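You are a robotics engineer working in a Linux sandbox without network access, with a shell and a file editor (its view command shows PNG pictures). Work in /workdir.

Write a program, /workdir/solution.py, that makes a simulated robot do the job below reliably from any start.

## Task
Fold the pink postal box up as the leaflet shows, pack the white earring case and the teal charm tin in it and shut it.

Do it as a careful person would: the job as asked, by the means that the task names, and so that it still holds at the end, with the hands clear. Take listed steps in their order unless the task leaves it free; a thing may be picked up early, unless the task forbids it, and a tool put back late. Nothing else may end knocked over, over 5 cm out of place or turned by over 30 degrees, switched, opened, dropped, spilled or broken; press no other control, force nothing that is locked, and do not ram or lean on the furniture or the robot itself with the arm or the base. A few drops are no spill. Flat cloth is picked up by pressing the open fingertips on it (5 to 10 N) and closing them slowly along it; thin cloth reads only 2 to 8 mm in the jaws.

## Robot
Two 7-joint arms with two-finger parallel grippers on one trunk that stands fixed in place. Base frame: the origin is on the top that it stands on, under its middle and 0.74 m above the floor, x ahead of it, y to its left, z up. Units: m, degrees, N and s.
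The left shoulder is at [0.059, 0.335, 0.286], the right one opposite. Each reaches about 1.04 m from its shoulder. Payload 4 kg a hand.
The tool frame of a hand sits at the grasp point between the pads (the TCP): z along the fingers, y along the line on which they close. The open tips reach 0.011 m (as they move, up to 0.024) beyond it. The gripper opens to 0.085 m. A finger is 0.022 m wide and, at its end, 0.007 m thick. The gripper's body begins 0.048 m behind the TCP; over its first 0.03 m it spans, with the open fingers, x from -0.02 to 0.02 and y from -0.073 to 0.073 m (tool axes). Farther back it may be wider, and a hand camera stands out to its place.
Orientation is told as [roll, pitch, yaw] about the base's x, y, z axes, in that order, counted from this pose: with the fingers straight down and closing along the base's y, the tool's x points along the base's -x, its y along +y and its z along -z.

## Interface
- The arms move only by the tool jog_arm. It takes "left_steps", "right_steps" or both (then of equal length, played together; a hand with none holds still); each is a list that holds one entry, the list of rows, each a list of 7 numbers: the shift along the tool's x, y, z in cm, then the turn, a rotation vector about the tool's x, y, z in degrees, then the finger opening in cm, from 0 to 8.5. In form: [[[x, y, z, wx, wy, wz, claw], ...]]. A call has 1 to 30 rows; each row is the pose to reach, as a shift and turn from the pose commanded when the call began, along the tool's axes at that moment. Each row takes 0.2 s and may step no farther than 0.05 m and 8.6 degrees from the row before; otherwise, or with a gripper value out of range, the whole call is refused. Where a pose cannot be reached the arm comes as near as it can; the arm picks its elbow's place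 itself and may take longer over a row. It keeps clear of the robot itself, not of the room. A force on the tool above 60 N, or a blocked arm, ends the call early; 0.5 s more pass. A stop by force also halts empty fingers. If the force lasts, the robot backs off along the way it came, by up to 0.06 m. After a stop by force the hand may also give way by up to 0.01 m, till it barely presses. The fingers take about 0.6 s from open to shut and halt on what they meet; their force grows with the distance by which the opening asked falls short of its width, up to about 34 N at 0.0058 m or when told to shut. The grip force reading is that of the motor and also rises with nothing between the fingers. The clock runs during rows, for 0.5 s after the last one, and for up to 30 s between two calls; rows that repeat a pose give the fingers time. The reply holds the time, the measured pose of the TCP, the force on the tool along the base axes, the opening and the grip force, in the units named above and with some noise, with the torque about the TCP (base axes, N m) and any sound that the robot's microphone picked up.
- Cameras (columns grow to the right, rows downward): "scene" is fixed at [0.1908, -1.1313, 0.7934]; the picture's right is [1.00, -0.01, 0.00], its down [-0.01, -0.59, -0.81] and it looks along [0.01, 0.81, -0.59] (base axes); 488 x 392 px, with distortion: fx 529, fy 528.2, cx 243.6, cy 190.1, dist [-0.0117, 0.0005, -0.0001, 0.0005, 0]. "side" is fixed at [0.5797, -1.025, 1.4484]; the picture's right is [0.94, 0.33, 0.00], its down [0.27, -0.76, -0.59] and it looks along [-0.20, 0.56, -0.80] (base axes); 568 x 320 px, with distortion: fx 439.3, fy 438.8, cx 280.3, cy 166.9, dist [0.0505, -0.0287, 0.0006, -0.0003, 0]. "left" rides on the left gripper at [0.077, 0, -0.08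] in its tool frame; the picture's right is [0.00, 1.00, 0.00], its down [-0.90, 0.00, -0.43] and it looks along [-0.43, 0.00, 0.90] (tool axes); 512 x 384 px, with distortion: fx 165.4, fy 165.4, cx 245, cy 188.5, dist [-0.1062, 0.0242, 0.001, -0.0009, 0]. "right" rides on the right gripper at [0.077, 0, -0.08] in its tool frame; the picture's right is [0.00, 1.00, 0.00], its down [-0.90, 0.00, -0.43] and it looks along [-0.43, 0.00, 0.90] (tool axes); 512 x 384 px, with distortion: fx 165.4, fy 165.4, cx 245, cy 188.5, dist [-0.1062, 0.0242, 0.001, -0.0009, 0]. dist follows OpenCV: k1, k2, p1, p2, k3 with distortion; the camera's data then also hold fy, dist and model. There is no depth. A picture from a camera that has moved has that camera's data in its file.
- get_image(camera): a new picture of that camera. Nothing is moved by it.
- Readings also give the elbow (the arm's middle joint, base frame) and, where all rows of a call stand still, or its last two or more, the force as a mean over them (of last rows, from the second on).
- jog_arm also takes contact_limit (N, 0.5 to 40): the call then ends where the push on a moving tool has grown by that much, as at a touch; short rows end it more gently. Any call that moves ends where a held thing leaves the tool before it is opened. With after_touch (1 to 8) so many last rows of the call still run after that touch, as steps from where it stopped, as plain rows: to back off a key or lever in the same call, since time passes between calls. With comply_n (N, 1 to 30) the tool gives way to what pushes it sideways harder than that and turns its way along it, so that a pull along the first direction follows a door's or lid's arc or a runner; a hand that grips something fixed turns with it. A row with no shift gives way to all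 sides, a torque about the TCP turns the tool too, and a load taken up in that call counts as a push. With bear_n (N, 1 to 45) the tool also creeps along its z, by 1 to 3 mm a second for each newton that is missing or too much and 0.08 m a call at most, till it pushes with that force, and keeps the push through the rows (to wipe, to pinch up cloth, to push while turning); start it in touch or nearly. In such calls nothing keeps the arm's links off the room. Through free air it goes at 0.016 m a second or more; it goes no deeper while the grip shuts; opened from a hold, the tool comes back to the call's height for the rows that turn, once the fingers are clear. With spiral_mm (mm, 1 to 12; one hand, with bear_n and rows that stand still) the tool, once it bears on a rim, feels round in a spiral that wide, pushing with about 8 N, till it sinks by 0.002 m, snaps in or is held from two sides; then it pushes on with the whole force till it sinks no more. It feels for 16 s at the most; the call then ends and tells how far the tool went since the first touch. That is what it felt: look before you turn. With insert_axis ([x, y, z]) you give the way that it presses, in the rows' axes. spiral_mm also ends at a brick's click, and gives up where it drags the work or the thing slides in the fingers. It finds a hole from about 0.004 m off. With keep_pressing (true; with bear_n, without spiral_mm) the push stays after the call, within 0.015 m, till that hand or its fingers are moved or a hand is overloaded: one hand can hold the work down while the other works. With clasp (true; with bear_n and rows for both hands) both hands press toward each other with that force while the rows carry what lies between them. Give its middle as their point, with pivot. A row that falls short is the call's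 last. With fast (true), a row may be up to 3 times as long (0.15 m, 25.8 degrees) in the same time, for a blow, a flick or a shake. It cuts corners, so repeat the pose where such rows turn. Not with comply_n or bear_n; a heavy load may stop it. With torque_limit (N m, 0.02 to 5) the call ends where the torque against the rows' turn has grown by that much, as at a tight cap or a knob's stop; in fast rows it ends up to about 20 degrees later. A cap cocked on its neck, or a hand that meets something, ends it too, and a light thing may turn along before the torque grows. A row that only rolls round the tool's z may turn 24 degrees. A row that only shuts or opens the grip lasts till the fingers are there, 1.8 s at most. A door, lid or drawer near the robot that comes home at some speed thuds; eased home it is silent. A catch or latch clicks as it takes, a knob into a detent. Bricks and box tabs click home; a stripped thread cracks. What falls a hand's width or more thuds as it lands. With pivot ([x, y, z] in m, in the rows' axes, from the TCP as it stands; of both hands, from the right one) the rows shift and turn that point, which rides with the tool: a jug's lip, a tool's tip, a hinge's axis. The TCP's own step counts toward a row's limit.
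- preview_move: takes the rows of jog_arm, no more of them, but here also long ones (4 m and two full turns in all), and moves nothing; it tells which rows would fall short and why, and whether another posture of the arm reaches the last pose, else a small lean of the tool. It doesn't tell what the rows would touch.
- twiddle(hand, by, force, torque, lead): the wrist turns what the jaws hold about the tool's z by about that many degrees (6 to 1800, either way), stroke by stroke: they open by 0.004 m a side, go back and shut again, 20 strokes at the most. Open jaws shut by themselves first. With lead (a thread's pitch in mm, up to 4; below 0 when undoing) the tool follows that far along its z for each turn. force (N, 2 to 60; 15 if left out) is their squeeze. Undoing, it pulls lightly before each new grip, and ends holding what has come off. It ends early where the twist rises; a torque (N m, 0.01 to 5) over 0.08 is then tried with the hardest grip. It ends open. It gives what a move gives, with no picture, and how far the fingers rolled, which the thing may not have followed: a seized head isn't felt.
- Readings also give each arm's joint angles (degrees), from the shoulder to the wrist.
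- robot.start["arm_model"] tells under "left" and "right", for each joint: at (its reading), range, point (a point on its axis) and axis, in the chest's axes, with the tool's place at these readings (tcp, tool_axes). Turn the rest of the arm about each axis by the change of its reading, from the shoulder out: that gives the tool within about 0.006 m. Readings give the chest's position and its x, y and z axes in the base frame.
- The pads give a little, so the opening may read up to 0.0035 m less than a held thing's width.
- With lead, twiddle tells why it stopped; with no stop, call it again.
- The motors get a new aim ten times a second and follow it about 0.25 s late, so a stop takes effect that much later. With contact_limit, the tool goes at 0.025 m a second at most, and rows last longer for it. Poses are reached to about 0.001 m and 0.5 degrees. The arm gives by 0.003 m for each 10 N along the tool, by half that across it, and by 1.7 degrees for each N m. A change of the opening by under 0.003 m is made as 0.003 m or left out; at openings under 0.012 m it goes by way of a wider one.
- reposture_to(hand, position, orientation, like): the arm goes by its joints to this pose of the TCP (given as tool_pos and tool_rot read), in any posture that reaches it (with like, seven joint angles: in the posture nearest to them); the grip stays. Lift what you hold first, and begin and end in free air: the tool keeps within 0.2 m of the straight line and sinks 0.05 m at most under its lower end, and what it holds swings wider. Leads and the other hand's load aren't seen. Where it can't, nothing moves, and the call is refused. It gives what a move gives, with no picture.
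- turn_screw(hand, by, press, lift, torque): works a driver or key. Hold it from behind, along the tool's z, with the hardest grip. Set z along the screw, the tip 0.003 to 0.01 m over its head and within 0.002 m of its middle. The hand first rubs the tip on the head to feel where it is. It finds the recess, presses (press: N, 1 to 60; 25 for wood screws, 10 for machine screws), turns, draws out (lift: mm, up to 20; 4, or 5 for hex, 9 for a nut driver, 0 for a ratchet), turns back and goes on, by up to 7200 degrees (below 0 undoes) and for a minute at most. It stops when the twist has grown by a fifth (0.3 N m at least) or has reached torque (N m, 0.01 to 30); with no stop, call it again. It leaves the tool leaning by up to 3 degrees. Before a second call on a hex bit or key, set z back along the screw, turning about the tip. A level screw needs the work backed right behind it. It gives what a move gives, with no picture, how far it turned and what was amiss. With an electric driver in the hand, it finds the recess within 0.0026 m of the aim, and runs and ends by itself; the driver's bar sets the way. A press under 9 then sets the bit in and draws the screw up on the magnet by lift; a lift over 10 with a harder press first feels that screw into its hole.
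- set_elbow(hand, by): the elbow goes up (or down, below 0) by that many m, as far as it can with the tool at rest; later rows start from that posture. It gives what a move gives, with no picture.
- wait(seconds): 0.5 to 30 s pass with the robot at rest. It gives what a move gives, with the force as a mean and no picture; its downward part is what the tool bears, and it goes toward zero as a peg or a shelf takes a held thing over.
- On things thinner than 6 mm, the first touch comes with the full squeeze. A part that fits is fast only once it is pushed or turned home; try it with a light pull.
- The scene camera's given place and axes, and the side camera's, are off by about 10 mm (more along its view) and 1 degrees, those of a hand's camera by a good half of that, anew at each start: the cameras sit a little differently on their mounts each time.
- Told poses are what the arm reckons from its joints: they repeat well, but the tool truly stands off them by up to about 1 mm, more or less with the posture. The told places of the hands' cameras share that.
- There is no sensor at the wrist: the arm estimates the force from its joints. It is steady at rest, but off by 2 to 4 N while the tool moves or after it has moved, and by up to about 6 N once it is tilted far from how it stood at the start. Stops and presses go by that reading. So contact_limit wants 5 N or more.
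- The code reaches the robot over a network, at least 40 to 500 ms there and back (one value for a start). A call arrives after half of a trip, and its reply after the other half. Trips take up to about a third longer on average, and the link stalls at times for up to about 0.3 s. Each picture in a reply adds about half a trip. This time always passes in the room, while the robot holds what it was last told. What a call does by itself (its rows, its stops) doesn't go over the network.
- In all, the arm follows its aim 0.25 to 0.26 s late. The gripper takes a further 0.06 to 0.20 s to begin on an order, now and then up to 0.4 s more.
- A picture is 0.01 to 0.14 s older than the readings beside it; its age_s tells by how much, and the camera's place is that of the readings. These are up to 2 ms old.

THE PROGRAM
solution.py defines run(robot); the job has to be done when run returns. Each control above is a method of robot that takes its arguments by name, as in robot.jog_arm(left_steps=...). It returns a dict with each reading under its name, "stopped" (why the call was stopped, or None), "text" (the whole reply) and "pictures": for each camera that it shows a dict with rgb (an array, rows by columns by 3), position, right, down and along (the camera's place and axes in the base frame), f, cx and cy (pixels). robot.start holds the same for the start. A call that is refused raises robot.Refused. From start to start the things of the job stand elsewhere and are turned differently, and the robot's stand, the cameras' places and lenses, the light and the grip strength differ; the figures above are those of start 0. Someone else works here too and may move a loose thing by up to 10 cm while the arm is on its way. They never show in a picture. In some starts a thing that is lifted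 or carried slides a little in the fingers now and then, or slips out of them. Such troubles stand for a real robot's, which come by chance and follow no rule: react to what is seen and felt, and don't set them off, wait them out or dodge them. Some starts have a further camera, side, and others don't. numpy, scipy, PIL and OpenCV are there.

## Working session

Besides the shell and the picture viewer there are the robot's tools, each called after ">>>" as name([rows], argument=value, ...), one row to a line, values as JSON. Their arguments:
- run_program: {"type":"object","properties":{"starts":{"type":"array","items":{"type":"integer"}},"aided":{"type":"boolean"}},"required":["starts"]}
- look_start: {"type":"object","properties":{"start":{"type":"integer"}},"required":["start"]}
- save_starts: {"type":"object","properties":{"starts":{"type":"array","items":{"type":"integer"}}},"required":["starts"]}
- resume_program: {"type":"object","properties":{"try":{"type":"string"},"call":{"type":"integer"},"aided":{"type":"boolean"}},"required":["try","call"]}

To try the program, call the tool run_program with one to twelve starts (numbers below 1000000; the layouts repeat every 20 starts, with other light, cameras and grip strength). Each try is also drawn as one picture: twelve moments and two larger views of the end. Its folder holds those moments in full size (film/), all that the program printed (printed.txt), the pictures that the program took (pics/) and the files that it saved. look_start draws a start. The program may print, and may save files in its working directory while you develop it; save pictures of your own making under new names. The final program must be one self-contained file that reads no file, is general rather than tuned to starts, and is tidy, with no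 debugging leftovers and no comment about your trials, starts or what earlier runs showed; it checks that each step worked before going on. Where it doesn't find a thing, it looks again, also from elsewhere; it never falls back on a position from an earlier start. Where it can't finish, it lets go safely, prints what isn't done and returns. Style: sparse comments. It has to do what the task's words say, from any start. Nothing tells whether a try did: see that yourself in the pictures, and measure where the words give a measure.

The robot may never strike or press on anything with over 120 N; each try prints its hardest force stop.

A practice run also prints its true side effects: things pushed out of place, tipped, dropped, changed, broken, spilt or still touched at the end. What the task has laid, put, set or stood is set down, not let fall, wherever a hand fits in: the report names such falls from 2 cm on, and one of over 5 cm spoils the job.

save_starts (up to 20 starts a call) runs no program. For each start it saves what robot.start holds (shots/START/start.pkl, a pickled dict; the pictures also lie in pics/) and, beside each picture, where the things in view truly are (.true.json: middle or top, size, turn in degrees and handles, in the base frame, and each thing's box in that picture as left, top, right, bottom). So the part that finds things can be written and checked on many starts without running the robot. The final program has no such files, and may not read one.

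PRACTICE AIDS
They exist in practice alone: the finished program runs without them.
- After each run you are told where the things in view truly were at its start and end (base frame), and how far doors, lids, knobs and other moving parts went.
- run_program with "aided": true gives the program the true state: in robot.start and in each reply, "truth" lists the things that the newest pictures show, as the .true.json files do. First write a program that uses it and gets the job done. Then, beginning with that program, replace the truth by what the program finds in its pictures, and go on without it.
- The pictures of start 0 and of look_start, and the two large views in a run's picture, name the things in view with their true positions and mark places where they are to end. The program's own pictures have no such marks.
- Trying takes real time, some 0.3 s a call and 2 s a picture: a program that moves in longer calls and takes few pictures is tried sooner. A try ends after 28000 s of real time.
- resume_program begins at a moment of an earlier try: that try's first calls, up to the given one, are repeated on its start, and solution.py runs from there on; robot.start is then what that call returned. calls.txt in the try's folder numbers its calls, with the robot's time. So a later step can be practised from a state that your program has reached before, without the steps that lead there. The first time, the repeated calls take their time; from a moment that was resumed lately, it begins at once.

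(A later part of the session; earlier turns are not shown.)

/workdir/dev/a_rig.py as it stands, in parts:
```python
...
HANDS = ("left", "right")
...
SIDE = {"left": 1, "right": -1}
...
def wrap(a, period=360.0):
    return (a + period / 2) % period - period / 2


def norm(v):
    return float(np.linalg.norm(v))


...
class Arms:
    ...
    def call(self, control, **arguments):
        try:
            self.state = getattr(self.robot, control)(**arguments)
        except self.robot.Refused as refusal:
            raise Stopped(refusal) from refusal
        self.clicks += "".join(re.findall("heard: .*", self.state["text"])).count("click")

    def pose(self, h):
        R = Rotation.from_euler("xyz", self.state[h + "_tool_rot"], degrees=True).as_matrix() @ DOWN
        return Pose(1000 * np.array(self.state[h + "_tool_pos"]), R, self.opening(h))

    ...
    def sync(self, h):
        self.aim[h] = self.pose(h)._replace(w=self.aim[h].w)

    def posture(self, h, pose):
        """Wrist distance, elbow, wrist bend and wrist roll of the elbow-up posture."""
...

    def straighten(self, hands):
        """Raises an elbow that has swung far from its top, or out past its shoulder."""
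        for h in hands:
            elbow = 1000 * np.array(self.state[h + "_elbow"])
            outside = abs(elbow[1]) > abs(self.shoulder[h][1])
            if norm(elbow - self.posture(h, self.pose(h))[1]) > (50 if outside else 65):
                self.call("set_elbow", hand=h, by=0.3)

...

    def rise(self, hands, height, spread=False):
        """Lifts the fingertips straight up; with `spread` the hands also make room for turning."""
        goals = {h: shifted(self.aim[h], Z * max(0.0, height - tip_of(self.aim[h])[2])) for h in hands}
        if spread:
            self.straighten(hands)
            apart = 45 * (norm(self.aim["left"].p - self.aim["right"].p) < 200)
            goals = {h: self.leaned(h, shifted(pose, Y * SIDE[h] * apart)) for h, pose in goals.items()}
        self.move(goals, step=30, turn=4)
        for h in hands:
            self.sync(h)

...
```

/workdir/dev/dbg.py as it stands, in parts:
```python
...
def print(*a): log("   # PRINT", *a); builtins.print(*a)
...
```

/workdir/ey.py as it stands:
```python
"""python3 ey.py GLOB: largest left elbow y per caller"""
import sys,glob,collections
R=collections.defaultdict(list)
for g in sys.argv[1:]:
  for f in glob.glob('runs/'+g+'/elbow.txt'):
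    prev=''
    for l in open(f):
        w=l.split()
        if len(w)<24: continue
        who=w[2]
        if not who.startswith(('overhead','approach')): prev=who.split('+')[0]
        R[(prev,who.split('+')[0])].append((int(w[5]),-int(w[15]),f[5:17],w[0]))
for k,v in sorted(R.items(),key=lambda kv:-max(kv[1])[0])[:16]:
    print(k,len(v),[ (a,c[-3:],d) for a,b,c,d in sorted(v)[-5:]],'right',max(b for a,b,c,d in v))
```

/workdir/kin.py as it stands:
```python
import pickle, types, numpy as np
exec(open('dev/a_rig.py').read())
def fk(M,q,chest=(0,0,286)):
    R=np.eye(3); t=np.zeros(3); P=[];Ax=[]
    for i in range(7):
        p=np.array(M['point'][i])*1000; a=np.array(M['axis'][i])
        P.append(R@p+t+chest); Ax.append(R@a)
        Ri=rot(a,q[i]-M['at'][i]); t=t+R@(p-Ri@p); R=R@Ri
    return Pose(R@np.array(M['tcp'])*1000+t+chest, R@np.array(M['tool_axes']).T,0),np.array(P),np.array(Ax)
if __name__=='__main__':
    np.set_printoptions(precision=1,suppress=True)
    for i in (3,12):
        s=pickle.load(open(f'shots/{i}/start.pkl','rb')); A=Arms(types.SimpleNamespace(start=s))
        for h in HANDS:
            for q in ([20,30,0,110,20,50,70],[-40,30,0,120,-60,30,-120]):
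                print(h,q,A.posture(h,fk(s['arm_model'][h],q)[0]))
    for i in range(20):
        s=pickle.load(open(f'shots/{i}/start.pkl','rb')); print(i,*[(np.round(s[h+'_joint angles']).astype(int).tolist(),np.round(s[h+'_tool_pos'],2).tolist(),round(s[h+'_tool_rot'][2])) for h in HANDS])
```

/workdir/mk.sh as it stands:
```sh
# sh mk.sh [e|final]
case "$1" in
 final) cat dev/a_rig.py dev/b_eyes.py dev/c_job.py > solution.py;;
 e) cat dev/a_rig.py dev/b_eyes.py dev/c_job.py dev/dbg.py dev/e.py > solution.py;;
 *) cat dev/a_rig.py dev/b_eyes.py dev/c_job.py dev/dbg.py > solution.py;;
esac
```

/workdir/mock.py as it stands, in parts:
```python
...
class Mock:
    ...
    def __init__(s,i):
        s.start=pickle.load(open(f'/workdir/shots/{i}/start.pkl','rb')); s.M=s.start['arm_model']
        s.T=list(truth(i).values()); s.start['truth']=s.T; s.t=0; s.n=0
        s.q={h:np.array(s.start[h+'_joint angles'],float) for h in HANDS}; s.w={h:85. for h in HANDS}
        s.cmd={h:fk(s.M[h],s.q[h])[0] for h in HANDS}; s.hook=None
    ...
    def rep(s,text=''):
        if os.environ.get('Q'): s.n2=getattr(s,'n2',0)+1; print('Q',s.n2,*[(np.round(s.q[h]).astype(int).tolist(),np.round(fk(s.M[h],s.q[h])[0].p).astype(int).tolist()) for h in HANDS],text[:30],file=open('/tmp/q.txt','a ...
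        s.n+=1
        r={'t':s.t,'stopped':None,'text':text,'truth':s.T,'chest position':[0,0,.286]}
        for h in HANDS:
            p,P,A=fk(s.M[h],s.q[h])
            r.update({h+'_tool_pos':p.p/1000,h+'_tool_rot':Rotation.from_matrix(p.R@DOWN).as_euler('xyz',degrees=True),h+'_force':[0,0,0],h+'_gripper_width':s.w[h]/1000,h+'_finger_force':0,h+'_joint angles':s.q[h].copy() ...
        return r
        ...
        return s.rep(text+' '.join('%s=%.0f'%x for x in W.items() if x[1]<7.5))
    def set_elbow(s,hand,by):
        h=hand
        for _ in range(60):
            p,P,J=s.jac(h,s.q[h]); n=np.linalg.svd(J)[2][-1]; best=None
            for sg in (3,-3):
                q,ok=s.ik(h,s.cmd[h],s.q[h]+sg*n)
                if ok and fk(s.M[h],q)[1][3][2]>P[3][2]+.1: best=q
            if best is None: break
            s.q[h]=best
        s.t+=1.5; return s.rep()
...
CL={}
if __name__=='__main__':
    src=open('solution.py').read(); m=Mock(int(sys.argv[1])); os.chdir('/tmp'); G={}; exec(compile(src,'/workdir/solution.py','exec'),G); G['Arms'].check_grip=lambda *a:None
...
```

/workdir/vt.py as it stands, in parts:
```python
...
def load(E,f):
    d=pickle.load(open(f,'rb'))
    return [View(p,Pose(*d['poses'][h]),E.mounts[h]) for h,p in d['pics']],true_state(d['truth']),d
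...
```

```bash
cd /workdir && cat > ed.py <<'E'
import glob,sys
exec(open('kin.py').read().split("if __name__")[0])
s=pickle.load(open('shots/3/start.pkl','rb')); A=Arms(types.SimpleNamespace(start=s))
def dev(h,w):
    o=4 if h=='left' else 14
    q=list(map(float,w[o+3:o+10])); p,P,_=fk(s['arm_model'][h],q,1000*np.array(s['chest position'])); off=P[3]-A.posture(h,p)[1]
    return norm(off)*np.sign(SIDE[h]*off[1]),off[2],q
rows=[]
for f in glob.glob('runs/'+sys.argv[1]+'/elbow.txt'):
    L=[l.split() for l in open(f)]; L=[w for w in L if len(w)>=24]
    for a,b in zip(L,L[1:]):
        if b[1]=='set_elbow':
            h=max(HANDS,key=lambda h:np.abs(np.subtract(dev(h,a)[2],dev(h,b)[2])).max())
            rows.append((h[0],round(dev(h,a)[0]),round(dev(h,b)[0]),round(dev(h,b)[1],1),float(b[3])))
print(len(rows))
for h in 'lr':
    print(h,' '.join('%d>%d'%r[1:3] for r in sorted(rows) if r[0]==h)[:1500])
E
python3 ed.py '067_*'; sed -n 78,90p mock.py
```

```text
244
l -192>-34 -180>-39 -151>-77 -144>-68 -110>-57 -104>-47 -104>-36 -104>-36 -104>-36 -100>23 -99>-29 -95>-14 -92>-70 -92>-66 -89>-72 -89>-64 -89>-17 -86>-59 -82>-57 -81>-57 -81>-56 -81>55 -80>-61 -79>-57 -79>-57 -79>-53 -79>-52 -79>52 -79>52 -79>52 -79>55 -78>-57 -78>52 -76>-52 -73>-43 -72>-48 -72>-45 -72>-40 -70>-48 -70>-44 -69>-37 -69>-35 -68>-43 -68>-31 -67>-36 -67>-36 -67>-35 -67>-35 -67>-32 -66>-38 -66>-34 -49>-49 -40>-40 -33>-33 -33>-33 -33>-33 -32>-32 -32>-32 -28>-28 -28>-28 -28>-28 -19>-19 -19>-19 -13>-13 -13>-13 -3>-3 -3>-3 -2>-2 -2>-2 -2>-2 -2>-2 -2>-2 -2>-2 0>0 8>8 30>30 30>30 30>30 52>52 52>52 54>54 55>55 55>55 55>55 55>55 55>55 55>55 55>55 55>55 64>18 65>25 66>35 68>28 69>37 69>39 70>27 71>38 72>38 75>51 76>49 76>53 78>47 78>50 78>50 78>52 79>47 79>53 80>48 81>50 81>50 81>53 81>53 84>69 85>62 85>63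 88>61 88>63 88>63 88>63 88>65 90>65 91>70 93>68 98>73 102>78 103>23 103>46
r -144>-59 -139>-41 -123>-50 -123>-50 -119>-47 -119>-44 -112>-32 -109>-65 -105>-53 -105>-39 -103>-61 -100>-53 -100>-49 -99>-50 -99>-49 -99>-47 -98>-27 -96>-50 -96>-50 -95>-47 -95>-30 -95>-28 -93>-32 -93>-22 -93>-22 -90>-32 -90>-29 -90>-12 -89>-72 -86>-73 -86>-70 -86>-70 -86>-68 -86>-55 -86>-50 -85>-69 -85>-63 -85>-52 -85>-42 -83>-55 -83>-51 -82>-68 -81>-53 -80>-55 -80>-55 -80>-55 -80>-54 -80>-54 -80>-52 -80>-39 -79>-55 -79>-52 -78>-53 -77>-51 -77>-49 -76>-50 -75>-54 -75>-48 -75>-41 -74>-33 -73>-50 -73>-50 -73>-44 -73>-41 -73>-41 -72>-48 -72>-46 -72>-45 -72>-45 -70>-41 -69>-32 -68>-30 -67>-39 -66>-51 -65>-38 34>34 50>50 54>54 56>56 59>12 60>12 60>20 62>12 62>17 64>30 64>33 67>35 68>40 68>44 68>46 70>27 71>44 73>46 73>47 75>44 77>49 78>49 78>52 79>58 83>76 84>64 87>68 87>68 91>66 91>70 94>23 95>43 96>29 96>32 96>46 96>75 99>47 106>43 169>9 218>68 259>62 267>51
        s.t+=.7
        return s.rep(text+' '.join('%s=%.0f'%x for x in W.items() if x[1]<7.5))
    def set_elbow(s,hand,by):
        h=hand
        for _ in range(60):
            p,P,J=s.jac(h,s.q[h]); n=np.linalg.svd(J)[2][-1]; best=None
            for sg in (3,-3):
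                q,ok=s.ik(h,s.cmd[h],s.q[h]+sg*n)
                if ok and fk(s.M[h],q)[1][3][2]>P[3][2]+.1: best=q
            if best is None: break
            s.q[h]=best
        s.t+=1.5; return s.rep()
    def reposture_to(s,hand,position,orientation,like):
```

```bash
cd /workdir && grep -B1 -h reposture runs/*/elbow.txt | cut -c1-130 | head -40; grep -l reposture runs/*/calls.txt | tr '\n' ' '; grep -n "reposture" dev/*.py old/* 2>/dev/null | cut -c1-220 | head
```

```text
5 jog_arm overhead+8 1.0 154 284 693 29 14 12 97 -5 75 -16 161 -332 695 169 -14 144 100 7 72 -27
6 reposture_to overhead+9 7.4 154 284 693 29 14 12 97 -5 75 -16 147 -302 697 21 12 -0 98 -1 72 -21
--
5 jog_arm overhead+8 1.0 156 283 693 29 14 12 97 -5 75 -16 174 -328 691 172 -16 148 97 6 75 -26
6 reposture_to overhead+9 7.7 155 283 693 29 14 12 97 -5 75 -16 163 -305 693 17 15 -5 96 -1 75 -21
--
7 jog_arm overhead+8 0.8 139 281 696 35 12 17 99 -5 72 -16 174 -359 690 158 -17 128 100 12 72 -33
8 reposture_to overhead+9 6.8 139 281 696 35 12 17 99 -5 72 -16 145 -304 697 21 12 -1 99 -1 71 -21
runs/014_start10/calls.txt runs/048_start19/calls.txt runs/049_start19/calls.txt runs/057_start116/calls.txt runs/058_start116/calls.txt runs/059_start116/calls.txt runs/063_start116/calls.txt runs/067_start204/calls.txt dev/a_rig.py:259:                self.call("reposture_to", hand=h, position=list(self.state[h + "_tool_pos"]),
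```

```bash
cd /workdir && python3 - <<'E'
s=open('dev/a_rig.py').read()
a=s.index('    def straighten(self, hands):'); b=s.index('    def rise(self')
s=s[:a]+'''    def elbow_swing(self, h):
        """How far the elbow is from its top; positive outward, where the room's walls may be."""
        off = 1000 * np.array(self.state[h + "_elbow"]) - self.posture(h, self.pose(h))[1]
        return np.copysign(norm(off), SIDE[h] * off[1])

    def straighten(self, hands):
        for h in hands:
            if abs(self.elbow_swing(h)) > 65:
                self.call("set_elbow", hand=h, by=0.3)

    def unwind(self):
        """Brings an arm that is flipped, or whose elbow leans outward, into the plain posture."""
        for h in HANDS:
            joints = self.state[h + "_joint angles"]
            flipped = min(joints[1] + 8, joints[3], joints[5]) < 0 or max(abs(joints[2]), abs(joints[4])) > 90
            if flipped or self.elbow_swing(h) > 25:
                plain = [wrap(joints[0] - joints[2]) + 10, 20, 10, 110, 0, 60, self.posture(h, self.pose(h))[3]]
                with suppress(Stopped):
                    self.call("reposture_to", hand=h, position=list(self.state[h + "_tool_pos"]),
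                              orientation=list(self.state[h + "_tool_rot"]), like=list(map(float, plain)))
                self.sync(h)

'''+s[b:]
open('dev/a_rig.py','w').write(s)
E
sh mk.sh; cat mockall.sh; time sh mockall.sh 19 16 10 2>&1 | tail -20
```

```text
for i in ${@:-$(seq 0 19)}; do echo -n "$i: "; python3 mock.py $i 600 2>&1 | grep -E '^   #|^t |Error' | grep -v 'PRINT The box is' | head -4 | sed 's/   #//' | cut -c1-70 | tr '\n' ' ' | tr -d "[]'"; echo; done
19: 61 fold_up+14 hands=5 74 fold_up+14 hands=5 132 roll_front+28 hands=3 195 fold_up+18 hands=4 
16: 64 fold_up+14 hands=5 76 fold_up+14 hands=5 134 roll_front+28 hands=3 197 fold_up+18 hands=4 
10: 54 fold_up+14 hands=5 68 fold_up+14 hands=5 127 roll_front+28 hands=3 189 fold_up+18 hands=4 
real	0m28.460s
user	0m28.510s
sys	0m0.273s
```

```bash
cd /workdir && grep -n "def elbow_swing" -A24 solution.py | head -30
```

```text
246:    def elbow_swing(self, h):
247-        """How far the elbow is from its top; positive outward, where the room's walls may be."""
248-        off = 1000 * np.array(self.state[h + "_elbow"]) - self.posture(h, self.pose(h))[1]
249-        return np.copysign(norm(off), SIDE[h] * off[1])
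250-
251-    def straighten(self, hands):
252-        for h in hands:
253-            if abs(self.elbow_swing(h)) > 65:
254-                self.call("set_elbow", hand=h, by=0.3)
255-
256-    def unwind(self):
257-        """Brings an arm that is flipped, or whose elbow leans outward, into the plain posture."""
258-        for h in HANDS:
259-            joints = self.state[h + "_joint angles"]
260-            flipped = min(joints[1] + 8, joints[3], joints[5]) < 0 or max(abs(joints[2]), abs(joints[4])) > 90
261-            if flipped or self.elbow_swing(h) > 25:
262-                plain = [wrap(joints[0] - joints[2]) + 10, 20, 10, 110, 0, 60, self.posture(h, self.pose(h))[3]]
263-                with suppress(Stopped):
264-                    self.call("reposture_to", hand=h, position=list(self.state[h + "_tool_pos"]),
265-                              orientation=list(self.state[h + "_tool_rot"]), like=list(map(float, plain)))
266-                self.sync(h)
267-
268-    def rise(self, hands, height, spread=False):
269-        """Lifts the fingertips straight up; with `spread` the hands also make room for turning."""
270-        goals = {h: shifted(self.aim[h], Z * max(0.0, height - tip_of(self.aim[h])[2])) for h in hands}
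```

>>> run_program(starts=[219,210,201,209,212,215], aided=true)

```text
start 219: the program ran to its end; ended at 805 s after 421 calls; force stops 0; side effects: none; picture: runs/068_start219/film.png
truly, at the start (base frame, m): pink postal box middle [0.253, -0.165, 0.002], turned 91.0 degrees; white earring case middle [0.246, 0.168, 0.017], turned 36.0 degrees; pink postal box inside top [0.251, -0.165, 0.003], turned 91.0 degrees; teal charm tin middle [0.297, 0.097, 0.017], turned 36.0 degrees; order board middle [0.272, 0.132, 0.006], turned 36.0 degrees; pink postal box right front ear middle [0.344, -0.057, 0.002], turned to -0.0 degrees (shut 90.0, open 0.0); pink postal box inner wall middle [0.403, -0.164, 0.002], turned to -0.0 degrees (shut 90.0, open 0.0); pink postal box left front ear middle [0.347, -0.271, 0.002], turned to -0.0 degrees (shut 90.0, open 0.0); pink postal box wall top middle [0.374, -0.164, 0.002], turned to -0.0 degrees (shut 90.0, open 0.0); pink postal box front wall middle [0.345, -0.164, 0.002], turned to -0.0 degrees (shut 90.0, open 0.0); pink postal box right side middle [0.252, -0.058, 0.002], turned to -0.0 degrees (shut 90.0, open 0.0); pink postal box left side middle [0.254, -0.272, 0.002], turned to -0.0 degrees (shut 90.0, open 0.0); pink postal box right back ear middle [0.16, -0.059, 0.002], turned to 0.0 degrees (shut 90.0, open 0.0)
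truly, at the end (base frame, m): pink postal box middle [0.241, -0.102, 0.002], turned -113.0 degrees; white earring case middle [0.227, -0.133, 0.012], turned 158.0 degrees; pink postal box inside top [0.243, -0.102, 0.003], turned -113.0 degrees; teal charm tin middle [0.253, -0.073, 0.012], turned 161.0 degrees; pink postal box left lid wing middle [0.276, -0.032, 0.032], turned to 87.9 degrees (shut 90.0, open 0.0); pink postal box left side middle [0.274, -0.027, 0.027], turned to 89.7 degrees (shut 90.0, open 0.0); pink postal box lid middle [0.248, -0.105, 0.051], turned to 93.5 degrees (shut 90.0, open 0.0); pink postal box wall top middle [0.183, -0.077, 0.053], turned to 83.1 degrees (shut 90.0, open 0.0); pink postal box left front ear middle [0.204, -0.029, 0.027], turned to 89.6 degrees (shut 90.0, open 0.0); pink postal box left back ear middle [0.321, -0.078, 0.027], turned to 89.4 degrees (shut 90.0, open 0.0); pink postal box lid flap middle [0.191, -0.08, 0.029], turned to 86.2 degrees (shut 90.0, open 0.0); pink postal box inner wall middle [0.187, -0.078, 0.028], turned to 96.1 degrees (shut 90.0, open 0.0); pink postal box front wall middle [0.18, -0.075, 0.027], turned to 89.5 degrees (shut 90.0, open 0.0); order board middle [0.273, 0.131, 0.006], turned 36.0 degrees; pink postal box back wall middle [0.303, -0.129, 0.027], turned to 87.6 degrees (shut 90.0, open 0.0); pink postal box right front ear middle [0.162, -0.125, 0.027], turned to 89.6 degrees (shut 90.0, open 0.0)
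truly, parts that move: pink postal box right front ear turns from 90 (shut) to 0 (open) degrees: -0 at the start, -25.8 to 145.5 on the way, 89.6 at the end; pink postal box inner wall turns from 90 (shut) to 0 (open) degrees: -0 at the start, -0 to 109.2 on the way, 96.1 at the end; pink postal box left front ear turns from 90 (shut) to 0 (open) degrees: -0 at the start, -27.9 to 145.3 on the way, 89.6 at the end; pink postal box wall top turns from 90 (shut) to 0 (open) degrees: -0 at the start, -0 to 97.3 on the way, 83.1 at the end; pink postal box front wall turns from 90 (shut) to 0 (open) degrees: -0 at the start, -0 to 92 on the way, 89.5 at the end; pink postal box right side turns from 90 (shut) to 0 (open) degrees: -0 at the start, -0 to 145.4 on the way, 89.6 at the end; pink postal box left side turns from 90 (shut) to 0 (open) degrees: -0 at the start, -0 to 146.5 on the way, 89.7 at the end; pink postal box right back ear turns from 90 (shut) to 0 (open) degrees: 0 at the start, -25.7 to 152.8 on the way, 89.4 at the end
The box is folded, packed and shut.

start 210: the program ran to its end; ended at 758 s after 414 calls; force stops 0; side effects: none; picture: runs/068_start210/film.png
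truly, at the start (base frame, m): pink postal box middle [0.294, -0.085, 0.002], turned 109.0 degrees; white earring case middle [0.286, 0.159, 0.017], turned 92.0 degrees; pink postal box inside top [0.292, -0.085, 0.003], turned 109.0 degrees; teal charm tin middle [0.374, 0.162, 0.017], turned 92.0 degrees; pink postal box left front ear middle [0.417, -0.155, 0.002], turned to -0.0 degrees (shut 90.0, open 0.0); pink postal box left side middle [0.329, -0.186, 0.002], turned to -0.0 degrees (shut 90.0, open 0.0); order board middle [0.331, 0.16, 0.006], turned 92.0 degrees; pink postal box wall top middle [0.409, -0.045, 0.002], turned to -0.0 degrees (shut 90.0, open 0.0); pink postal box inner wall middle [0.435, -0.035, 0.002], turned to -0.0 degrees (shut 90.0, open 0.0); pink postal box front wall middle [0.381, -0.054, 0.002], turned to -0.0 degrees (shut 90.0, open 0.0); pink postal box left back ear middle [0.243, -0.216, 0.002], turned to 0.0 degrees (shut 90.0, open 0.0); pink postal box right front ear middle [0.346, 0.047, 0.002], turned to -0.0 degrees (shut 90.0, open 0.0); pink postal box back wall middle [0.207, -0.115, 0.002], turned to -0.0 degrees (shut 90.0, open 0.0); pink postal box left lid wing middle [0.153, -0.235, 0.002], turned to 0.0 degrees (shut 90.0, open 0.0); pink postal box right side middle [0.259, 0.017, 0.002], turned to -0.0 degrees (shut 90.0, open 0.0)
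truly, at the end (base frame, m): pink postal box middle [0.238, -0.102, 0.002], turned -112.0 degrees; white earring case middle [0.226, -0.134, 0.012], turned -21.0 degrees; pink postal box inside top [0.24, -0.103, 0.003], turned -112.0 degrees; teal charm tin middle [0.252, -0.072, 0.012], turned -17.0 degrees; pink postal box left lid wing middle [0.271, -0.032, 0.032], turned to 88.1 degrees (shut 90.0, open 0.0); pink postal box left side middle [0.269, -0.026, 0.027], turned to 89.6 degrees (shut 90.0, open 0.0); pink postal box lid middle [0.245, -0.105, 0.051], turned to 93.5 degrees (shut 90.0, open 0.0); pink postal box wall top middle [0.179, -0.078, 0.053], turned to 81.9 degrees (shut 90.0, open 0.0); pink postal box left front ear middle [0.199, -0.03, 0.027], turned to 89.6 degrees (shut 90.0, open 0.0); pink postal box left back ear middle [0.317, -0.077, 0.027], turned to 89.4 degrees (shut 90.0, open 0.0); pink postal box lid flap middle [0.187, -0.081, 0.029], turned to 86.3 degrees (shut 90.0, open 0.0); pink postal box inner wall middle [0.183, -0.08, 0.028], turned to 97.2 degrees (shut 90.0, open 0.0); order board middle [0.331, 0.159, 0.006], turned 92.0 degrees; pink postal box front wall middle [0.176, -0.077, 0.027], turned to 89.5 degrees (shut 90.0, open 0.0); pink postal box back wall middle [0.301, -0.127, 0.027], turned to 87.6 degrees (shut 90.0, open 0.0); pink postal box right front ear middle [0.16, -0.127, 0.027], turned to 89.6 degrees (shut 90.0, open 0.0)
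truly, parts that move: pink postal box left front ear turns from 90 (shut) to 0 (open) degrees: -0 at the start, -27.4 to 144 on the way, 89.6 at the end; pink postal box left side turns from 90 (shut) to 0 (open) degrees: -0 at the start, -0 to 146 on the way, 89.6 at the end; pink postal box wall top turns from 90 (shut) to 0 (open) degrees: -0 at the start, -0 to 97.1 on the way, 81.9 at the end; pink postal box inner wall turns from 90 (shut) to 0 (open) degrees: -0 at the start, -0 to 110.7 on the way, 97.2 at the end; pink postal box front wall turns from 90 (shut) to 0 (open) degrees: -0 at the start, -0 to 92.2 on the way, 89.5 at the end; pink postal box left back ear turns from 90 (shut) to 0 (open) degrees: 0 at the start, -27.3 to 152.7 on the way, 89.4 at the end; pink postal box right front ear turns from 90 (shut) to 0 (open) degrees: -0 at the start, -27.2 to 145.5 on the way, 89.6 at the end; pink postal box back wall turns from 90 (shut) to 0 (open) degrees: -0 at the start, -0.3 to 90.5 on the way, 87.6 at the end
The box is folded, packed and shut.

start 201: the program ran to its end; ended at 893 s after 411 calls; force stops 0; side effects: none; picture: runs/068_start201/film.png
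truly, at the start (base frame, m): pink postal box middle [0.252, -0.139, 0.002], turned 90.0 degrees; white earring case middle [0.165, 0.114, 0.017], turned 94.0 degrees; pink postal box inside top [0.25, -0.139, 0.003], turned 90.0 degrees; teal charm tin middle [0.253, 0.12, 0.017], turned 94.0 degrees; pink postal box right front ear middle [0.345, -0.032, 0.002], turned to -0.0 degrees (shut 90.0, open 0.0); order board middle [0.21, 0.117, 0.006], turned 94.0 degrees; pink postal box left front ear middle [0.344, -0.246, 0.002], turned to -0.0 degrees (shut 90.0, open 0.0); pink postal box inner wall middle [0.401, -0.139, 0.002], turned to -0.0 degrees (shut 90.0, open 0.0); pink postal box wall top middle [0.373, -0.139, 0.002], turned to -0.0 degrees (shut 90.0, open 0.0); pink postal box front wall middle [0.344, -0.139, 0.002], turned to -0.0 degrees (shut 90.0, open 0.0); pink postal box right side middle [0.252, -0.032, 0.002], turned to -0.0 degrees (shut 90.0, open 0.0); pink postal box left side middle [0.252, -0.246, 0.002], turned to -0.0 degrees (shut 90.0, open 0.0); pink postal box right back ear middle [0.16, -0.032, 0.002], turned to 0.0 degrees (shut 90.0, open 0.0); pink postal box left back ear middle [0.16, -0.246, 0.002], turned to 0.0 degrees (shut 90.0, open 0.0)
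truly, at the end (base frame, m): pink postal box middle [0.241, -0.1, 0.002], turned -111.0 degrees; white earring case middle [0.228, -0.131, 0.012], turned -21.0 degrees; pink postal box inside top [0.243, -0.1, 0.003], turned -111.0 degrees; teal charm tin middle [0.251, -0.069, 0.012], turned -14.0 degrees; pink postal box left lid wing middle [0.273, -0.029, 0.033], turned to 89.6 degrees (shut 90.0, open 0.0); pink postal box left side middle [0.27, -0.024, 0.027], turned to 89.7 degrees (shut 90.0, open 0.0); pink postal box lid middle [0.248, -0.102, 0.052], turned to 92.9 degrees (shut 90.0, open 0.0); pink postal box wall top middle [0.182, -0.077, 0.053], turned to 82.9 degrees (shut 90.0, open 0.0); pink postal box left front ear middle [0.201, -0.028, 0.027], turned to 89.6 degrees (shut 90.0, open 0.0); pink postal box left back ear middle [0.319, -0.073, 0.027], turned to 89.4 degrees (shut 90.0, open 0.0); pink postal box lid flap middle [0.189, -0.08, 0.031], turned to 86.8 degrees (shut 90.0, open 0.0); pink postal box inner wall middle [0.185, -0.078, 0.028], turned to 96.2 degrees (shut 90.0, open 0.0); pink postal box front wall middle [0.179, -0.076, 0.027], turned to 89.5 degrees (shut 90.0, open 0.0); pink postal box back wall middle [0.304, -0.124, 0.027], turned to 87.5 degrees (shut 90.0, open 0.0); order board middle [0.209, 0.115, 0.006], turned 94.0 degrees; pink postal box right front ear middle [0.163, -0.126, 0.027], turned to 89.6 degrees (shut 90.0, open 0.0)
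truly, parts that move: pink postal box right front ear turns from 90 (shut) to 0 (open) degrees: -0 at the start, -25.5 to 145.8 on the way, 89.6 at the end; pink postal box left front ear turns from 90 (shut) to 0 (open) degrees: -0 at the start, -27.9 to 145.9 on the way, 89.6 at the end; pink postal box inner wall turns from 90 (shut) to 0 (open) degrees: -0 at the start, -0 to 107.9 on the way, 96.2 at the end; pink postal box wall top turns from 90 (shut) to 0 (open) degrees: -0 at the start, -0 to 97.4 on the way, 82.9 at the end; pink postal box front wall turns from 90 (shut) to 0 (open) degrees: -0 at the start, -0 to 90.9 on the way, 89.5 at the end; pink postal box right side turns from 90 (shut) to 0 (open) degrees: -0 at the start, -0 to 145.4 on the way, 89.6 at the end; pink postal box left side turns from 90 (shut) to 0 (open) degrees: -0 at the start, -0 to 146.5 on the way, 89.7 at the end; pink postal box right back ear turns from 90 (shut) to 0 (open) degrees: 0 at the start, -25.5 to 152.7 on the way, 89.4 at the end
The box is folded, packed and shut.

start 209: the program ran to its end; ended at 824 s after 418 calls; force stops 0; side effects: none; picture: runs/068_start209/film.png
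truly, at the start (base frame, m): pink postal box middle [0.238, -0.12, 0.002], turned 92.0 degrees; white earring case middle [0.232, 0.166, 0.017], turned 131.0 degrees; pink postal box inside top [0.237, -0.12, 0.003], turned 92.0 degrees; teal charm tin middle [0.298, 0.224, 0.017], turned 131.0 degrees; pink postal box inner wall middle [0.388, -0.113, 0.002], turned to -0.0 degrees (shut 90.0, open 0.0); pink postal box wall top middle [0.359, -0.115, 0.002], turned to -0.0 degrees (shut 90.0, open 0.0); pink postal box front wall middle [0.33, -0.116, 0.002], turned to -0.0 degrees (shut 90.0, open 0.0); pink postal box left front ear middle [0.335, -0.223, 0.002], turned to -0.0 degrees (shut 90.0, open 0.0); pink postal box right front ear middle [0.326, -0.009, 0.002], turned to -0.0 degrees (shut 90.0, open 0.0); pink postal box left side middle [0.243, -0.227, 0.002], turned to -0.0 degrees (shut 90.0, open 0.0); pink postal box right side middle [0.234, -0.013, 0.002], turned to -0.0 degrees (shut 90.0, open 0.0); order board middle [0.266, 0.196, 0.006], turned 131.0 degrees; pink postal box back wall middle [0.146, -0.123, 0.002], turned to -0.0 degrees (shut 90.0, open 0.0); pink postal box left back ear middle [0.151, -0.23, 0.002], turned to 0.0 degrees (shut 90.0, open 0.0); pink postal box right back ear middle [0.142, -0.016, 0.002], turned to 0.0 degrees (shut 90.0, open 0.0)
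truly, at the end (base frame, m): pink postal box middle [0.247, -0.102, 0.002], turned -115.0 degrees; white earring case middle [0.234, -0.132, 0.012], turned -25.0 degrees; pink postal box inside top [0.249, -0.103, 0.003], turned -115.0 degrees; teal charm tin middle [0.262, -0.071, 0.012], turned -22.0 degrees; pink postal box left lid wing middle [0.283, -0.034, 0.03], turned to 89.4 degrees (shut 90.0, open 0.0); pink postal box left side middle [0.282, -0.028, 0.027], turned to 89.6 degrees (shut 90.0, open 0.0); pink postal box lid middle [0.252, -0.104, 0.049], turned to 93.3 degrees (shut 90.0, open 0.0); pink postal box wall top middle [0.19, -0.075, 0.053], turned to 82.3 degrees (shut 90.0, open 0.0); pink postal box left front ear middle [0.213, -0.028, 0.027], turned to 89.6 degrees (shut 90.0, open 0.0); pink postal box left back ear middle [0.328, -0.081, 0.027], turned to 89.6 degrees (shut 90.0, open 0.0); order board middle [0.267, 0.194, 0.006], turned 131.0 degrees; pink postal box inner wall middle [0.193, -0.077, 0.028], turned to 96.8 degrees (shut 90.0, open 0.0); pink postal box lid flap middle [0.197, -0.078, 0.025], turned to 86.8 degrees (shut 90.0, open 0.0); pink postal box front wall middle [0.187, -0.074, 0.027], turned to 89.5 degrees (shut 90.0, open 0.0); pink postal box back wall middle [0.308, -0.131, 0.027], turned to 89.8 degrees (shut 90.0, open 0.0); pink postal box right front ear middle [0.168, -0.122, 0.027], turned to 89.6 degrees (shut 90.0, open 0.0)
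truly, parts that move: pink postal box inner wall turns from 90 (shut) to 0 (open) degrees: -0 at the start, -0 to 110.8 on the way, 96.8 at the end; pink postal box wall top turns from 90 (shut) to 0 (open) degrees: -0 at the start, -0 to 97.4 on the way, 82.3 at the end; pink postal box front wall turns from 90 (shut) to 0 (open) degrees: -0 at the start, -0 to 91.5 on the way, 89.5 at the end; pink postal box left front ear turns from 90 (shut) to 0 (open) degrees: -0 at the start, -27.5 to 144.4 on the way, 89.6 at the end; pink postal box right front ear turns from 90 (shut) to 0 (open) degrees: -0 at the start, -27.9 to 145.6 on the way, 89.6 at the end; pink postal box left side turns from 90 (shut) to 0 (open) degrees: -0 at the start, -0 to 146 on the way, 89.6 at the end; pink postal box right side turns from 90 (shut) to 0 (open) degrees: -0 at the start, -0 to 146.5 on the way, 89.6 at the end; pink postal box back wall turns from 90 (shut) to 0 (open) degrees: -0 at the start, -0 to 90.5 on the way, 89.8 at the end
The box is folded, packed and shut.

start 212: the program ran to its end; ended at 822 s after 430 calls; force stops 0; side effects: none; picture: runs/068_start212/film.png
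truly, at the start (base frame, m): pink postal box middle [0.213, 0.051, 0.002], turned 87.0 degrees; white earring case middle [0.225, 0.277, 0.017], turned 68.0 degrees; pink postal box inside top [0.211, 0.051, 0.003], turned 87.0 degrees; teal charm tin middle [0.306, 0.243, 0.017], turned 68.0 degrees; pink postal box inner wall middle [0.362, 0.044, 0.002], turned to -0.0 degrees (shut 90.0, open 0.0); pink postal box wall top middle [0.334, 0.046, 0.002], turned to -0.0 degrees (shut 90.0, open 0.0); pink postal box front wall middle [0.305, 0.047, 0.002], turned to -0.0 degrees (shut 90.0, open 0.0); pink postal box left front ear middle [0.3, -0.06, 0.002], turned to -0.0 degrees (shut 90.0, open 0.0); pink postal box right front ear middle [0.31, 0.154, 0.002], turned to -0.0 degrees (shut 90.0, open 0.0); pink postal box left side middle [0.208, -0.056, 0.002], turned to -0.0 degrees (shut 90.0, open 0.0); pink postal box right side middle [0.218, 0.158, 0.002], turned to -0.0 degrees (shut 90.0, open 0.0); order board middle [0.266, 0.26, 0.006], turned 68.0 degrees; pink postal box back wall middle [0.121, 0.055, 0.002], turned to -0.0 degrees (shut 90.0, open 0.0); pink postal box left back ear middle [0.116, -0.052, 0.002], turned to 0.0 degrees (shut 90.0, open 0.0); pink postal box right back ear middle [0.126, 0.162, 0.002], turned to 0.0 degrees (shut 90.0, open 0.0); pink postal box lid middle [0.034, 0.059, 0.002], turned to -0.0 degrees (shut 90.0, open 0.0)
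truly, at the end (base frame, m): pink postal box middle [0.242, -0.1, 0.002], turned -110.0 degrees; white earring case middle [0.232, -0.131, 0.012], turned 161.0 degrees; pink postal box inside top [0.244, -0.1, 0.003], turned -110.0 degrees; teal charm tin middle [0.254, -0.069, 0.012], turned 161.0 degrees; pink postal box left lid wing middle [0.273, -0.029, 0.033], turned to 89.0 degrees (shut 90.0, open 0.0); pink postal box left side middle [0.27, -0.023, 0.027], turned to 89.6 degrees (shut 90.0, open 0.0); pink postal box lid middle [0.249, -0.102, 0.052], turned to 93.3 degrees (shut 90.0, open 0.0); pink postal box wall top middle [0.182, -0.078, 0.053], turned to 82.6 degrees (shut 90.0, open 0.0); pink postal box left front ear middle [0.201, -0.029, 0.027], turned to 89.6 degrees (shut 90.0, open 0.0); pink postal box left back ear middle [0.32, -0.072, 0.027], turned to 89.4 degrees (shut 90.0, open 0.0); order board middle [0.266, 0.259, 0.006], turned 67.0 degrees; pink postal box lid flap middle [0.19, -0.081, 0.03], turned to 86.5 degrees (shut 90.0, open 0.0); pink postal box inner wall middle [0.186, -0.079, 0.028], turned to 96.5 degrees (shut 90.0, open 0.0); pink postal box front wall middle [0.179, -0.077, 0.027], turned to 89.5 degrees (shut 90.0, open 0.0); pink postal box back wall middle [0.306, -0.123, 0.027], turned to 87.5 degrees (shut 90.0, open 0.0); pink postal box right front ear middle [0.164, -0.127, 0.027], turned to 89.6 degrees (shut 90.0, open 0.0)
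truly, parts that move: pink postal box inner wall turns from 90 (shut) to 0 (open) degrees: -0 at the start, -0 to 103.1 on the way, 96.5 at the end; pink postal box wall top turns from 90 (shut) to 0 (open) degrees: -0 at the start, -0 to 97.2 on the way, 82.6 at the end; pink postal box front wall turns from 90 (shut) to 0 (open) degrees: -0 at the start, -0 to 91.1 on the way, 89.5 at the end; pink postal box left front ear turns from 90 (shut) to 0 (open) degrees: -0 at the start, -26.9 to 146.1 on the way, 89.6 at the end; pink postal box right front ear turns from 90 (shut) to 0 (open) degrees: -0 at the start, -27.9 to 145.6 on the way, 89.6 at the end; pink postal box left side turns from 90 (shut) to 0 (open) degrees: -0 at the start, -0 to 145.9 on the way, 89.6 at the end; pink postal box right side turns from 90 (shut) to 0 (open) degrees: -0 at the start, -0 to 146.6 on the way, 89.6 at the end; pink postal box back wall turns from 90 (shut) to 0 (open) degrees: -0 at the start, -0.3 to 90.5 on the way, 87.5 at the end
The box is folded, packed and shut.

start 215: the program ran to its end; ended at 948 s after 478 calls; force stops 0; side effects: none; picture: runs/068_start215/film.png
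truly, at the start (base frame, m): pink postal box middle [0.133, -0.197, 0.002], turned 50.0 degrees; white earring case middle [0.237, 0.024, 0.017], turned 37.0 degrees; pink postal box inside top [0.131, -0.196, 0.003], turned 50.0 degrees; teal charm tin middle [0.29, -0.046, 0.017], turned 37.0 degrees; order board middle [0.264, -0.012, 0.006], turned 37.0 degrees; pink postal box right front ear middle [0.273, -0.176, 0.002], turned to -0.0 degrees (shut 90.0, open 0.0); pink postal box right side middle [0.202, -0.116, 0.002], turned to -0.0 degrees (shut 90.0, open 0.0); pink postal box right back ear middle [0.132, -0.056, 0.002], turned to 0.0 degrees (shut 90.0, open 0.0); pink postal box front wall middle [0.203, -0.257, 0.002], turned to -0.0 degrees (shut 90.0, open 0.0); pink postal box wall top middle [0.225, -0.276, 0.002], turned to -0.0 degrees (shut 90.0, open 0.0); pink postal box inner wall middle [0.247, -0.294, 0.002], turned to -0.0 degrees (shut 90.0, open 0.0); pink postal box back wall middle [0.062, -0.138, 0.002], turned to -0.0 degrees (shut 90.0, open 0.0); pink postal box right lid wing middle [0.056, -0.006, 0.002], turned to 0.0 degrees (shut 90.0, open 0.0); pink postal box left front ear middle [0.134, -0.339, 0.002], turned to -0.0 degrees (shut 90.0, open 0.0); pink postal box lid middle [-0.004, -0.081, 0.002], turned to -0.0 degrees (shut 90.0, open 0.0)
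truly, at the end (base frame, m): pink postal box middle [0.131, -0.202, 0.002], turned -112.0 degrees; white earring case middle [0.117, -0.235, 0.012], turned -112.0 degrees; pink postal box inside top [0.132, -0.203, 0.003], turned -112.0 degrees; teal charm tin middle [0.142, -0.172, 0.012], turned -21.0 degrees; pink postal box left back ear middle [0.209, -0.177, 0.027], turned to 89.5 degrees (shut 90.0, open 0.0); pink postal box left lid wing middle [0.164, -0.132, 0.031], turned to 88.4 degrees (shut 90.0, open 0.0); pink postal box left side middle [0.161, -0.127, 0.027], turned to 89.7 degrees (shut 90.0, open 0.0); order board middle [0.263, -0.014, 0.006], turned 37.0 degrees; pink postal box back wall middle [0.193, -0.228, 0.027], turned to 87.7 degrees (shut 90.0, open 0.0); pink postal box lid middle [0.137, -0.205, 0.05], turned to 94.8 degrees (shut 90.0, open 0.0); pink postal box left front ear middle [0.091, -0.13, 0.027], turned to 89.6 degrees (shut 90.0, open 0.0); pink postal box wall top middle [0.072, -0.179, 0.053], turned to 82.6 degrees (shut 90.0, open 0.0); pink postal box right back ear middle [0.17, -0.275, 0.027], turned to 89.5 degrees (shut 90.0, open 0.0); pink postal box lid flap middle [0.079, -0.182, 0.026], turned to 85.0 degrees (shut 90.0, open 0.0); pink postal box inner wall middle [0.075, -0.18, 0.028], turned to 96.5 degrees (shut 90.0, open 0.0); pink postal box front wall middle [0.069, -0.178, 0.027], turned to 89.5 degrees (shut 90.0, open 0.0)
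truly, parts that move: pink postal box right front ear turns from 90 (shut) to 0 (open) degrees: -0 at the start, -26.1 to 145.6 on the way, 89.6 at the end; pink postal box right side turns from 90 (shut) to 0 (open) degrees: -0 at the start, -0 to 145.6 on the way, 89.7 at the end; pink postal box right back ear turns from 90 (shut) to 0 (open) degrees: 0 at the start, -26.1 to 152.6 on the way, 89.5 at the end; pink postal box front wall turns from 90 (shut) to 0 (open) degrees: -0 at the start, -0 to 91.5 on the way, 89.5 at the end; pink postal box wall top turns from 90 (shut) to 0 (open) degrees: -0 at the start, -0 to 97.3 on the way, 82.6 at the end; pink postal box inner wall turns from 90 (shut) to 0 (open) degrees: -0 at the start, -0 to 111 on the way, 96.5 at the end; pink postal box back wall turns from 90 (shut) to 0 (open) degrees: -0 at the start, -0.2 to 90.5 on the way, 87.7 at the end; pink postal box right lid wing turns from 90 (shut) to 0 (open) degrees: 0 at the start, 0 to 152 on the way, 89 at the end
Interrupted: stopped in row 7 (left hand): the held thing left the tool; the commanded pose is now the measured one
The box is folded, packed and shut.
```

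```bash
cd /workdir; cp -r dev keep/dev_068; python3 sm.py 6 | sed 's/[0-9]*(-[0-9.]*, [-0-9.]*, [-0-9.]*)//g' | cut -c1-600; python3 ey.py '068_*' | head -9; grep -c reposture runs/068_*/elbow.txt; grep -B1 -A1 -h reposture runs/068_start219/elbow.txt | cut -c1-120 | head -24
```

```text
== runs/068_start210 mean err [0.8 0.6 0.1]
26(296,-84,109) . . . 57(295,-11,95) 67(299,-3,91) 90(299,-3,91) + + + + + CLICK 193(301,-4,91) 210(197,3,270) + + + + + + + + + . . . . + . + . . + . . + . . 414(238,-101,248) < PRINT The box is folded, packed and shut.>
== runs/068_start209 mean err [ 0.4  0.4 -0.2]
<1 lay_out+1 ELBOW 380> <2 lay_out+1 ELBOW 380> 27(238,-119,92) . . . 58(291,-24,99) 69(298,-4,92) 92(298,-4,92) + + + + + CLICK 193(302,-5,92) 210(198,1,270) + + + + + + + + + . . . . + . + . . + . . 396 w-:81/89 . . + < PRINT The box is folded, packed and shut.>
== runs/068_start219 mean err [-0.4  0.4  0.1]
26(254,-165,90) . . . 61(293,-49,102) 72(298,-4,93) 94(297,-3,93) + + + + + CLICK 196(298,-4,92) 213(196,0,270) + + 258 back:40/42 + + + (246,-100,257) (246,-100,257) + . . . . + . + . . + . . + . . + < PRINT The box is folded, packed and shut.>
== runs/068_start212 mean err [ 0.4 -0.3 -0.2]
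26(214,51,87) . . . 62(228,-34,81) 72(253,-34,81) 82(293,-4,88) 104(293,-4,88) + + + + + CLICK 204(294,-7,87) 221(197,-2,270) + + + + + + + + + . . . . + . + . . + . . 407 w-:80/89 . . 430 w-:81/89 < PRINT The box is folded, packed and shut.>
== runs/068_start201 mean err [-0.9 -0.2  0.2]
27(253,-139,90) . . . 58(293,-30,99) 68(299,-5,92) 90(299,-4,92) + + + + + CLICK 191(300,-6,92) 208(196,-1,270) + + + + + +  flap:53/63  flap:52/63 + . . . .  flap:54/63 . + . . (241,-99,257) . . 390 w-:82/90 . . + < PRINT The box is folded, packed and shut.>
== runs/068_start215 mean err [-0.7 -0.2 -0.2]
27(132,-197,49) . . . 59(240,-118,62) 69(256,-98,63) 79(300,-5,85) 89(301,-1,88) 111(301,-0,88) + + + + + CLICK 213(303,-2,88) 231(197,-3,270) + + + + + + (246,-100,257) (246,-100,257) + . . . . < PRINT Interrupted: stopped in row 7 (left hand): the held thing left the tool; the commanded pose is now the measured one> (246,-100,257) . . . . . + . + . . + . . + . 462 flap:39/85 . + < PRINT The box is folded, packed and shut.>
('lay_out', 'lay_out') 21 [(339, '209', '3'), (342, '210', '2'), (342, '210', '1'), (380, '209', '2'), (380, '209', '1')] right 473
('slide_tray', 'overhead') 63 [(310, '219', '414'), (310, '219', '417'), (323, '212', '420'), (352, '212', '46'), (355, '219', '45')] right 326
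('fold_up', 'overhead') 130 [(340, '201', '104'), (340, '212', '116'), (340, '212', '117'), (344, '219', '107'), (344, '219', '108')] right 369
('drag', 'overhead') 138 [(323, '209', '70'), (328, '210', '54'), (328, '210', '55'), (335, '209', '55'), (335, '209', '56')] right 322
('fold_up', 'fold_up') 276 [(314, '201', '100'), (316, '219', '103'), (318, '210', '99'), (319, '219', '104'), (321, '210', '100')] right 243
('slide_tray', 'slide_tray') 52 [(268, '209', '42'), (279, '212', '41'), (279, '212', '42'), (314, '212', '45'), (316, '219', '44')] right 326
('lay_out', 'overhead') 127 [(312, '210', '16'), (312, '210', '17'), (312, '210', '18'), (312, '210', '21'), (313, '209', '5')] right 337
('push_lid', 'overhead') 36 [(301, '210', '390'), (302, '209', '392'), (302, '201', '386'), (302, '215', '441'), (303, '212', '403')] right 316
('fold_ear', 'overhead') 87 [(293, '212', '144'), (296, '209', '222'), (296, '209', '223'), (297, '219', '225'), (298, '219', '224')] right 296
runs/068_start201/elbow.txt:3
runs/068_start209/elbow.txt:5
runs/068_start210/elbow.txt:4
runs/068_start212/elbow.txt:5
runs/068_start215/elbow.txt:3
runs/068_start219/elbow.txt:3
45 jog_arm overhead+8 1.5 188 355 686 -8 19 -40 114 4 64 -34 153 -288 694 28 14 30 113 -8 62 6
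46 reposture_to overhead+9 3.0 151 282 694 31 14 9 116 -9 64 -18 153 -288 694 28 14 30 113 -8 62 6
47 jog_arm overhead+10 2.7 143 294 697 27 12 10 115 -8 68 -13 131 -197 679 64 21 16 101 -10 62 -44
--
208 jog_arm overhead+8 1.6 134 257 694 48 14 36 113 -10 59 -8 127 -252 694 53 14 -30 115 9 52 3
209 reposture_to overhead+9 2.8 134 257 694 48 14 36 113 -10 59 -8 65 -240 697 90 12 16 116 -4 52 18
210 jog_arm overhead+10 3.4 147 279 694 34 14 16 118 -26 66 85 137 -257 693 47 14 32 119 -29 67 89
--
253 jog_arm overhead+8 0.8 140 273 695 39 13 24 112 -7 59 -11 293 -182 603 34 41 -10 88 -23 86 56
254 reposture_to overhead+9 0.9 140 273 695 39 13 24 112 -7 59 -11 293 -181 603 34 41 -10 88 -23 86 56
255 jog_arm overhead+10 3.4 151 291 695 26 13 7 117 -24 65 82 156 -309 695 16 14 -6 117 -22 63 78
```

```bash
cd /workdir && n=$(grep -n "PRINT Interrupted" runs/068_start215/log.txt | cut -d: -f1); sed -n "$((n-10)),$((n+32))p" runs/068_start215/log.txt | sed 's/ Q.*//' | cut -c1-150
```

```text
#354 FIND charm tin a1.00 (332,238,-0) err -1.0,0.8,-0.0
#356 put_in+18 F0,-1,1 w68.3 F1,1,-1
#357 FIND earring case a0.95 (245,238,-0) err -0.2,0.1,-0.5
#358 put_in+22 F2,-2,1 w68.3 F1,0,-1
#359 put_in+23 F2,-0,1 w68.3 F1,0,-1
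#360 put_in+24 F2,-0,1 w51.2 F1,1,-1
#361 put_in+28 case(245,238,47,90,0) F1,-2,1 w51.2 F1,1,-1
#362 put_in+29 case(279,29,46,-13,0) F1,0,2 w51.2 F1,0,-1
   #363 put_in+31 ['stopped in row 7 (left hand): the held thing left the tool; the commanded pose is now the measured one']
#363 put_in+31 case(251,-89,12,-13,180) F2,0,0 w44.5 F1,1,-1
   # PRINT Interrupted: stopped in row 7 (left hand): the held thing left the tool; the commanded pose is now the measured one
#364 repeat+12 F2,1,1 w44.5 F1,1,-1
#369 LOOK t=758  a0.92 (246,-100,257) err -3.1,-0.4,-0.3
#369 FIND earring case a1.00 (250,-89,77) err -1.0,0.3,0.4
#374 FIND earring case a0.97 (250,-89,77) err -1.2,0.4,0.3
#374 FIND charm tin a1.00 (334,237,-16) err 0.8,0.2,0.0
#379 FIND charm tin a1.00 (332,238,-3) err -0.9,0.8,-0.0
#382 put_in+18 F0,-0,0 w68.0 F0,1,-0
#383 FIND earring case a0.85 (250,-89,77) err -0.9,0.5,-0.5
#384 put_in+22 F0,-0,1 w68.0 F0,1,-0
#385 put_in+23 F1,1,2 w68.0 F0,0,-0
#386 put_in+24 F1,2,1 w51.2 F-0,1,-1
#387 put_in+28 case(251,-88,76,-13,180) F3,-0,-0 w51.2 F-0,0,-0
#388 put_in+29 case(240,-134,76,-103,179) F2,1,1 w51.2 F0,1,-0
#389 put_in+31 case(240,-134,72,-103,180) F3,0,1 w51.2 F0,1,-0
#390 put_in+32 case(240,-134,12,-103,180) F2,0,3 w51.2 F-0,1,-1
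#391 put_in+33 F2,0,2 w59.9 F-0,0,-1
#392 put_in+34 F1,0,1 w59.9 F0,1,-1
#398 LOOK t=805  a0.92 (246,-100,257) err -2.9,-0.1,-0.4 e-+:81/87
#398 FIND earring case a0.95 (239,-133,77) err -0.9,0.6,-0.3
#398 FIND charm tin a0.00 none
#403 FIND charm tin a1.00 (332,238,-1) err -0.6,0.9,-0.0
#406 put_in+18 F1,-1,0 w70.0 F0,0,-1
#407 FIND charm tin a0.97 (332,238,-27) err -1.2,0.7,0.0
#408 put_in+22 F2,-1,3 w70.0 F0,0,-1
#409 put_in+23 F1,-1,2 w70.0 F0,0,-1
#410 put_in+24 F1,-1,2 w54.0 F0,0,-1
#411 put_in+28 tin(333,237,46,90,0) F2,-0,1 w54.0 F-0,0,-1
#413 put_in+29 tin(278,31,45,-13,0) F2,2,1 w54.0 F-0,0,-1
#414 put_in+31 tin(256,-69,70,-13,0) F1,2,1 w54.0 F0,0,-1
#415 put_in+32 tin(256,-68,11,-13,0) F1,0,4 w54.0 F0,0,-1
#416 put_in+33 F2,-0,0 w62.4 F0,0,-1
#417 put_in+34 F2,0,1 w62.4 F0,0,-1
```

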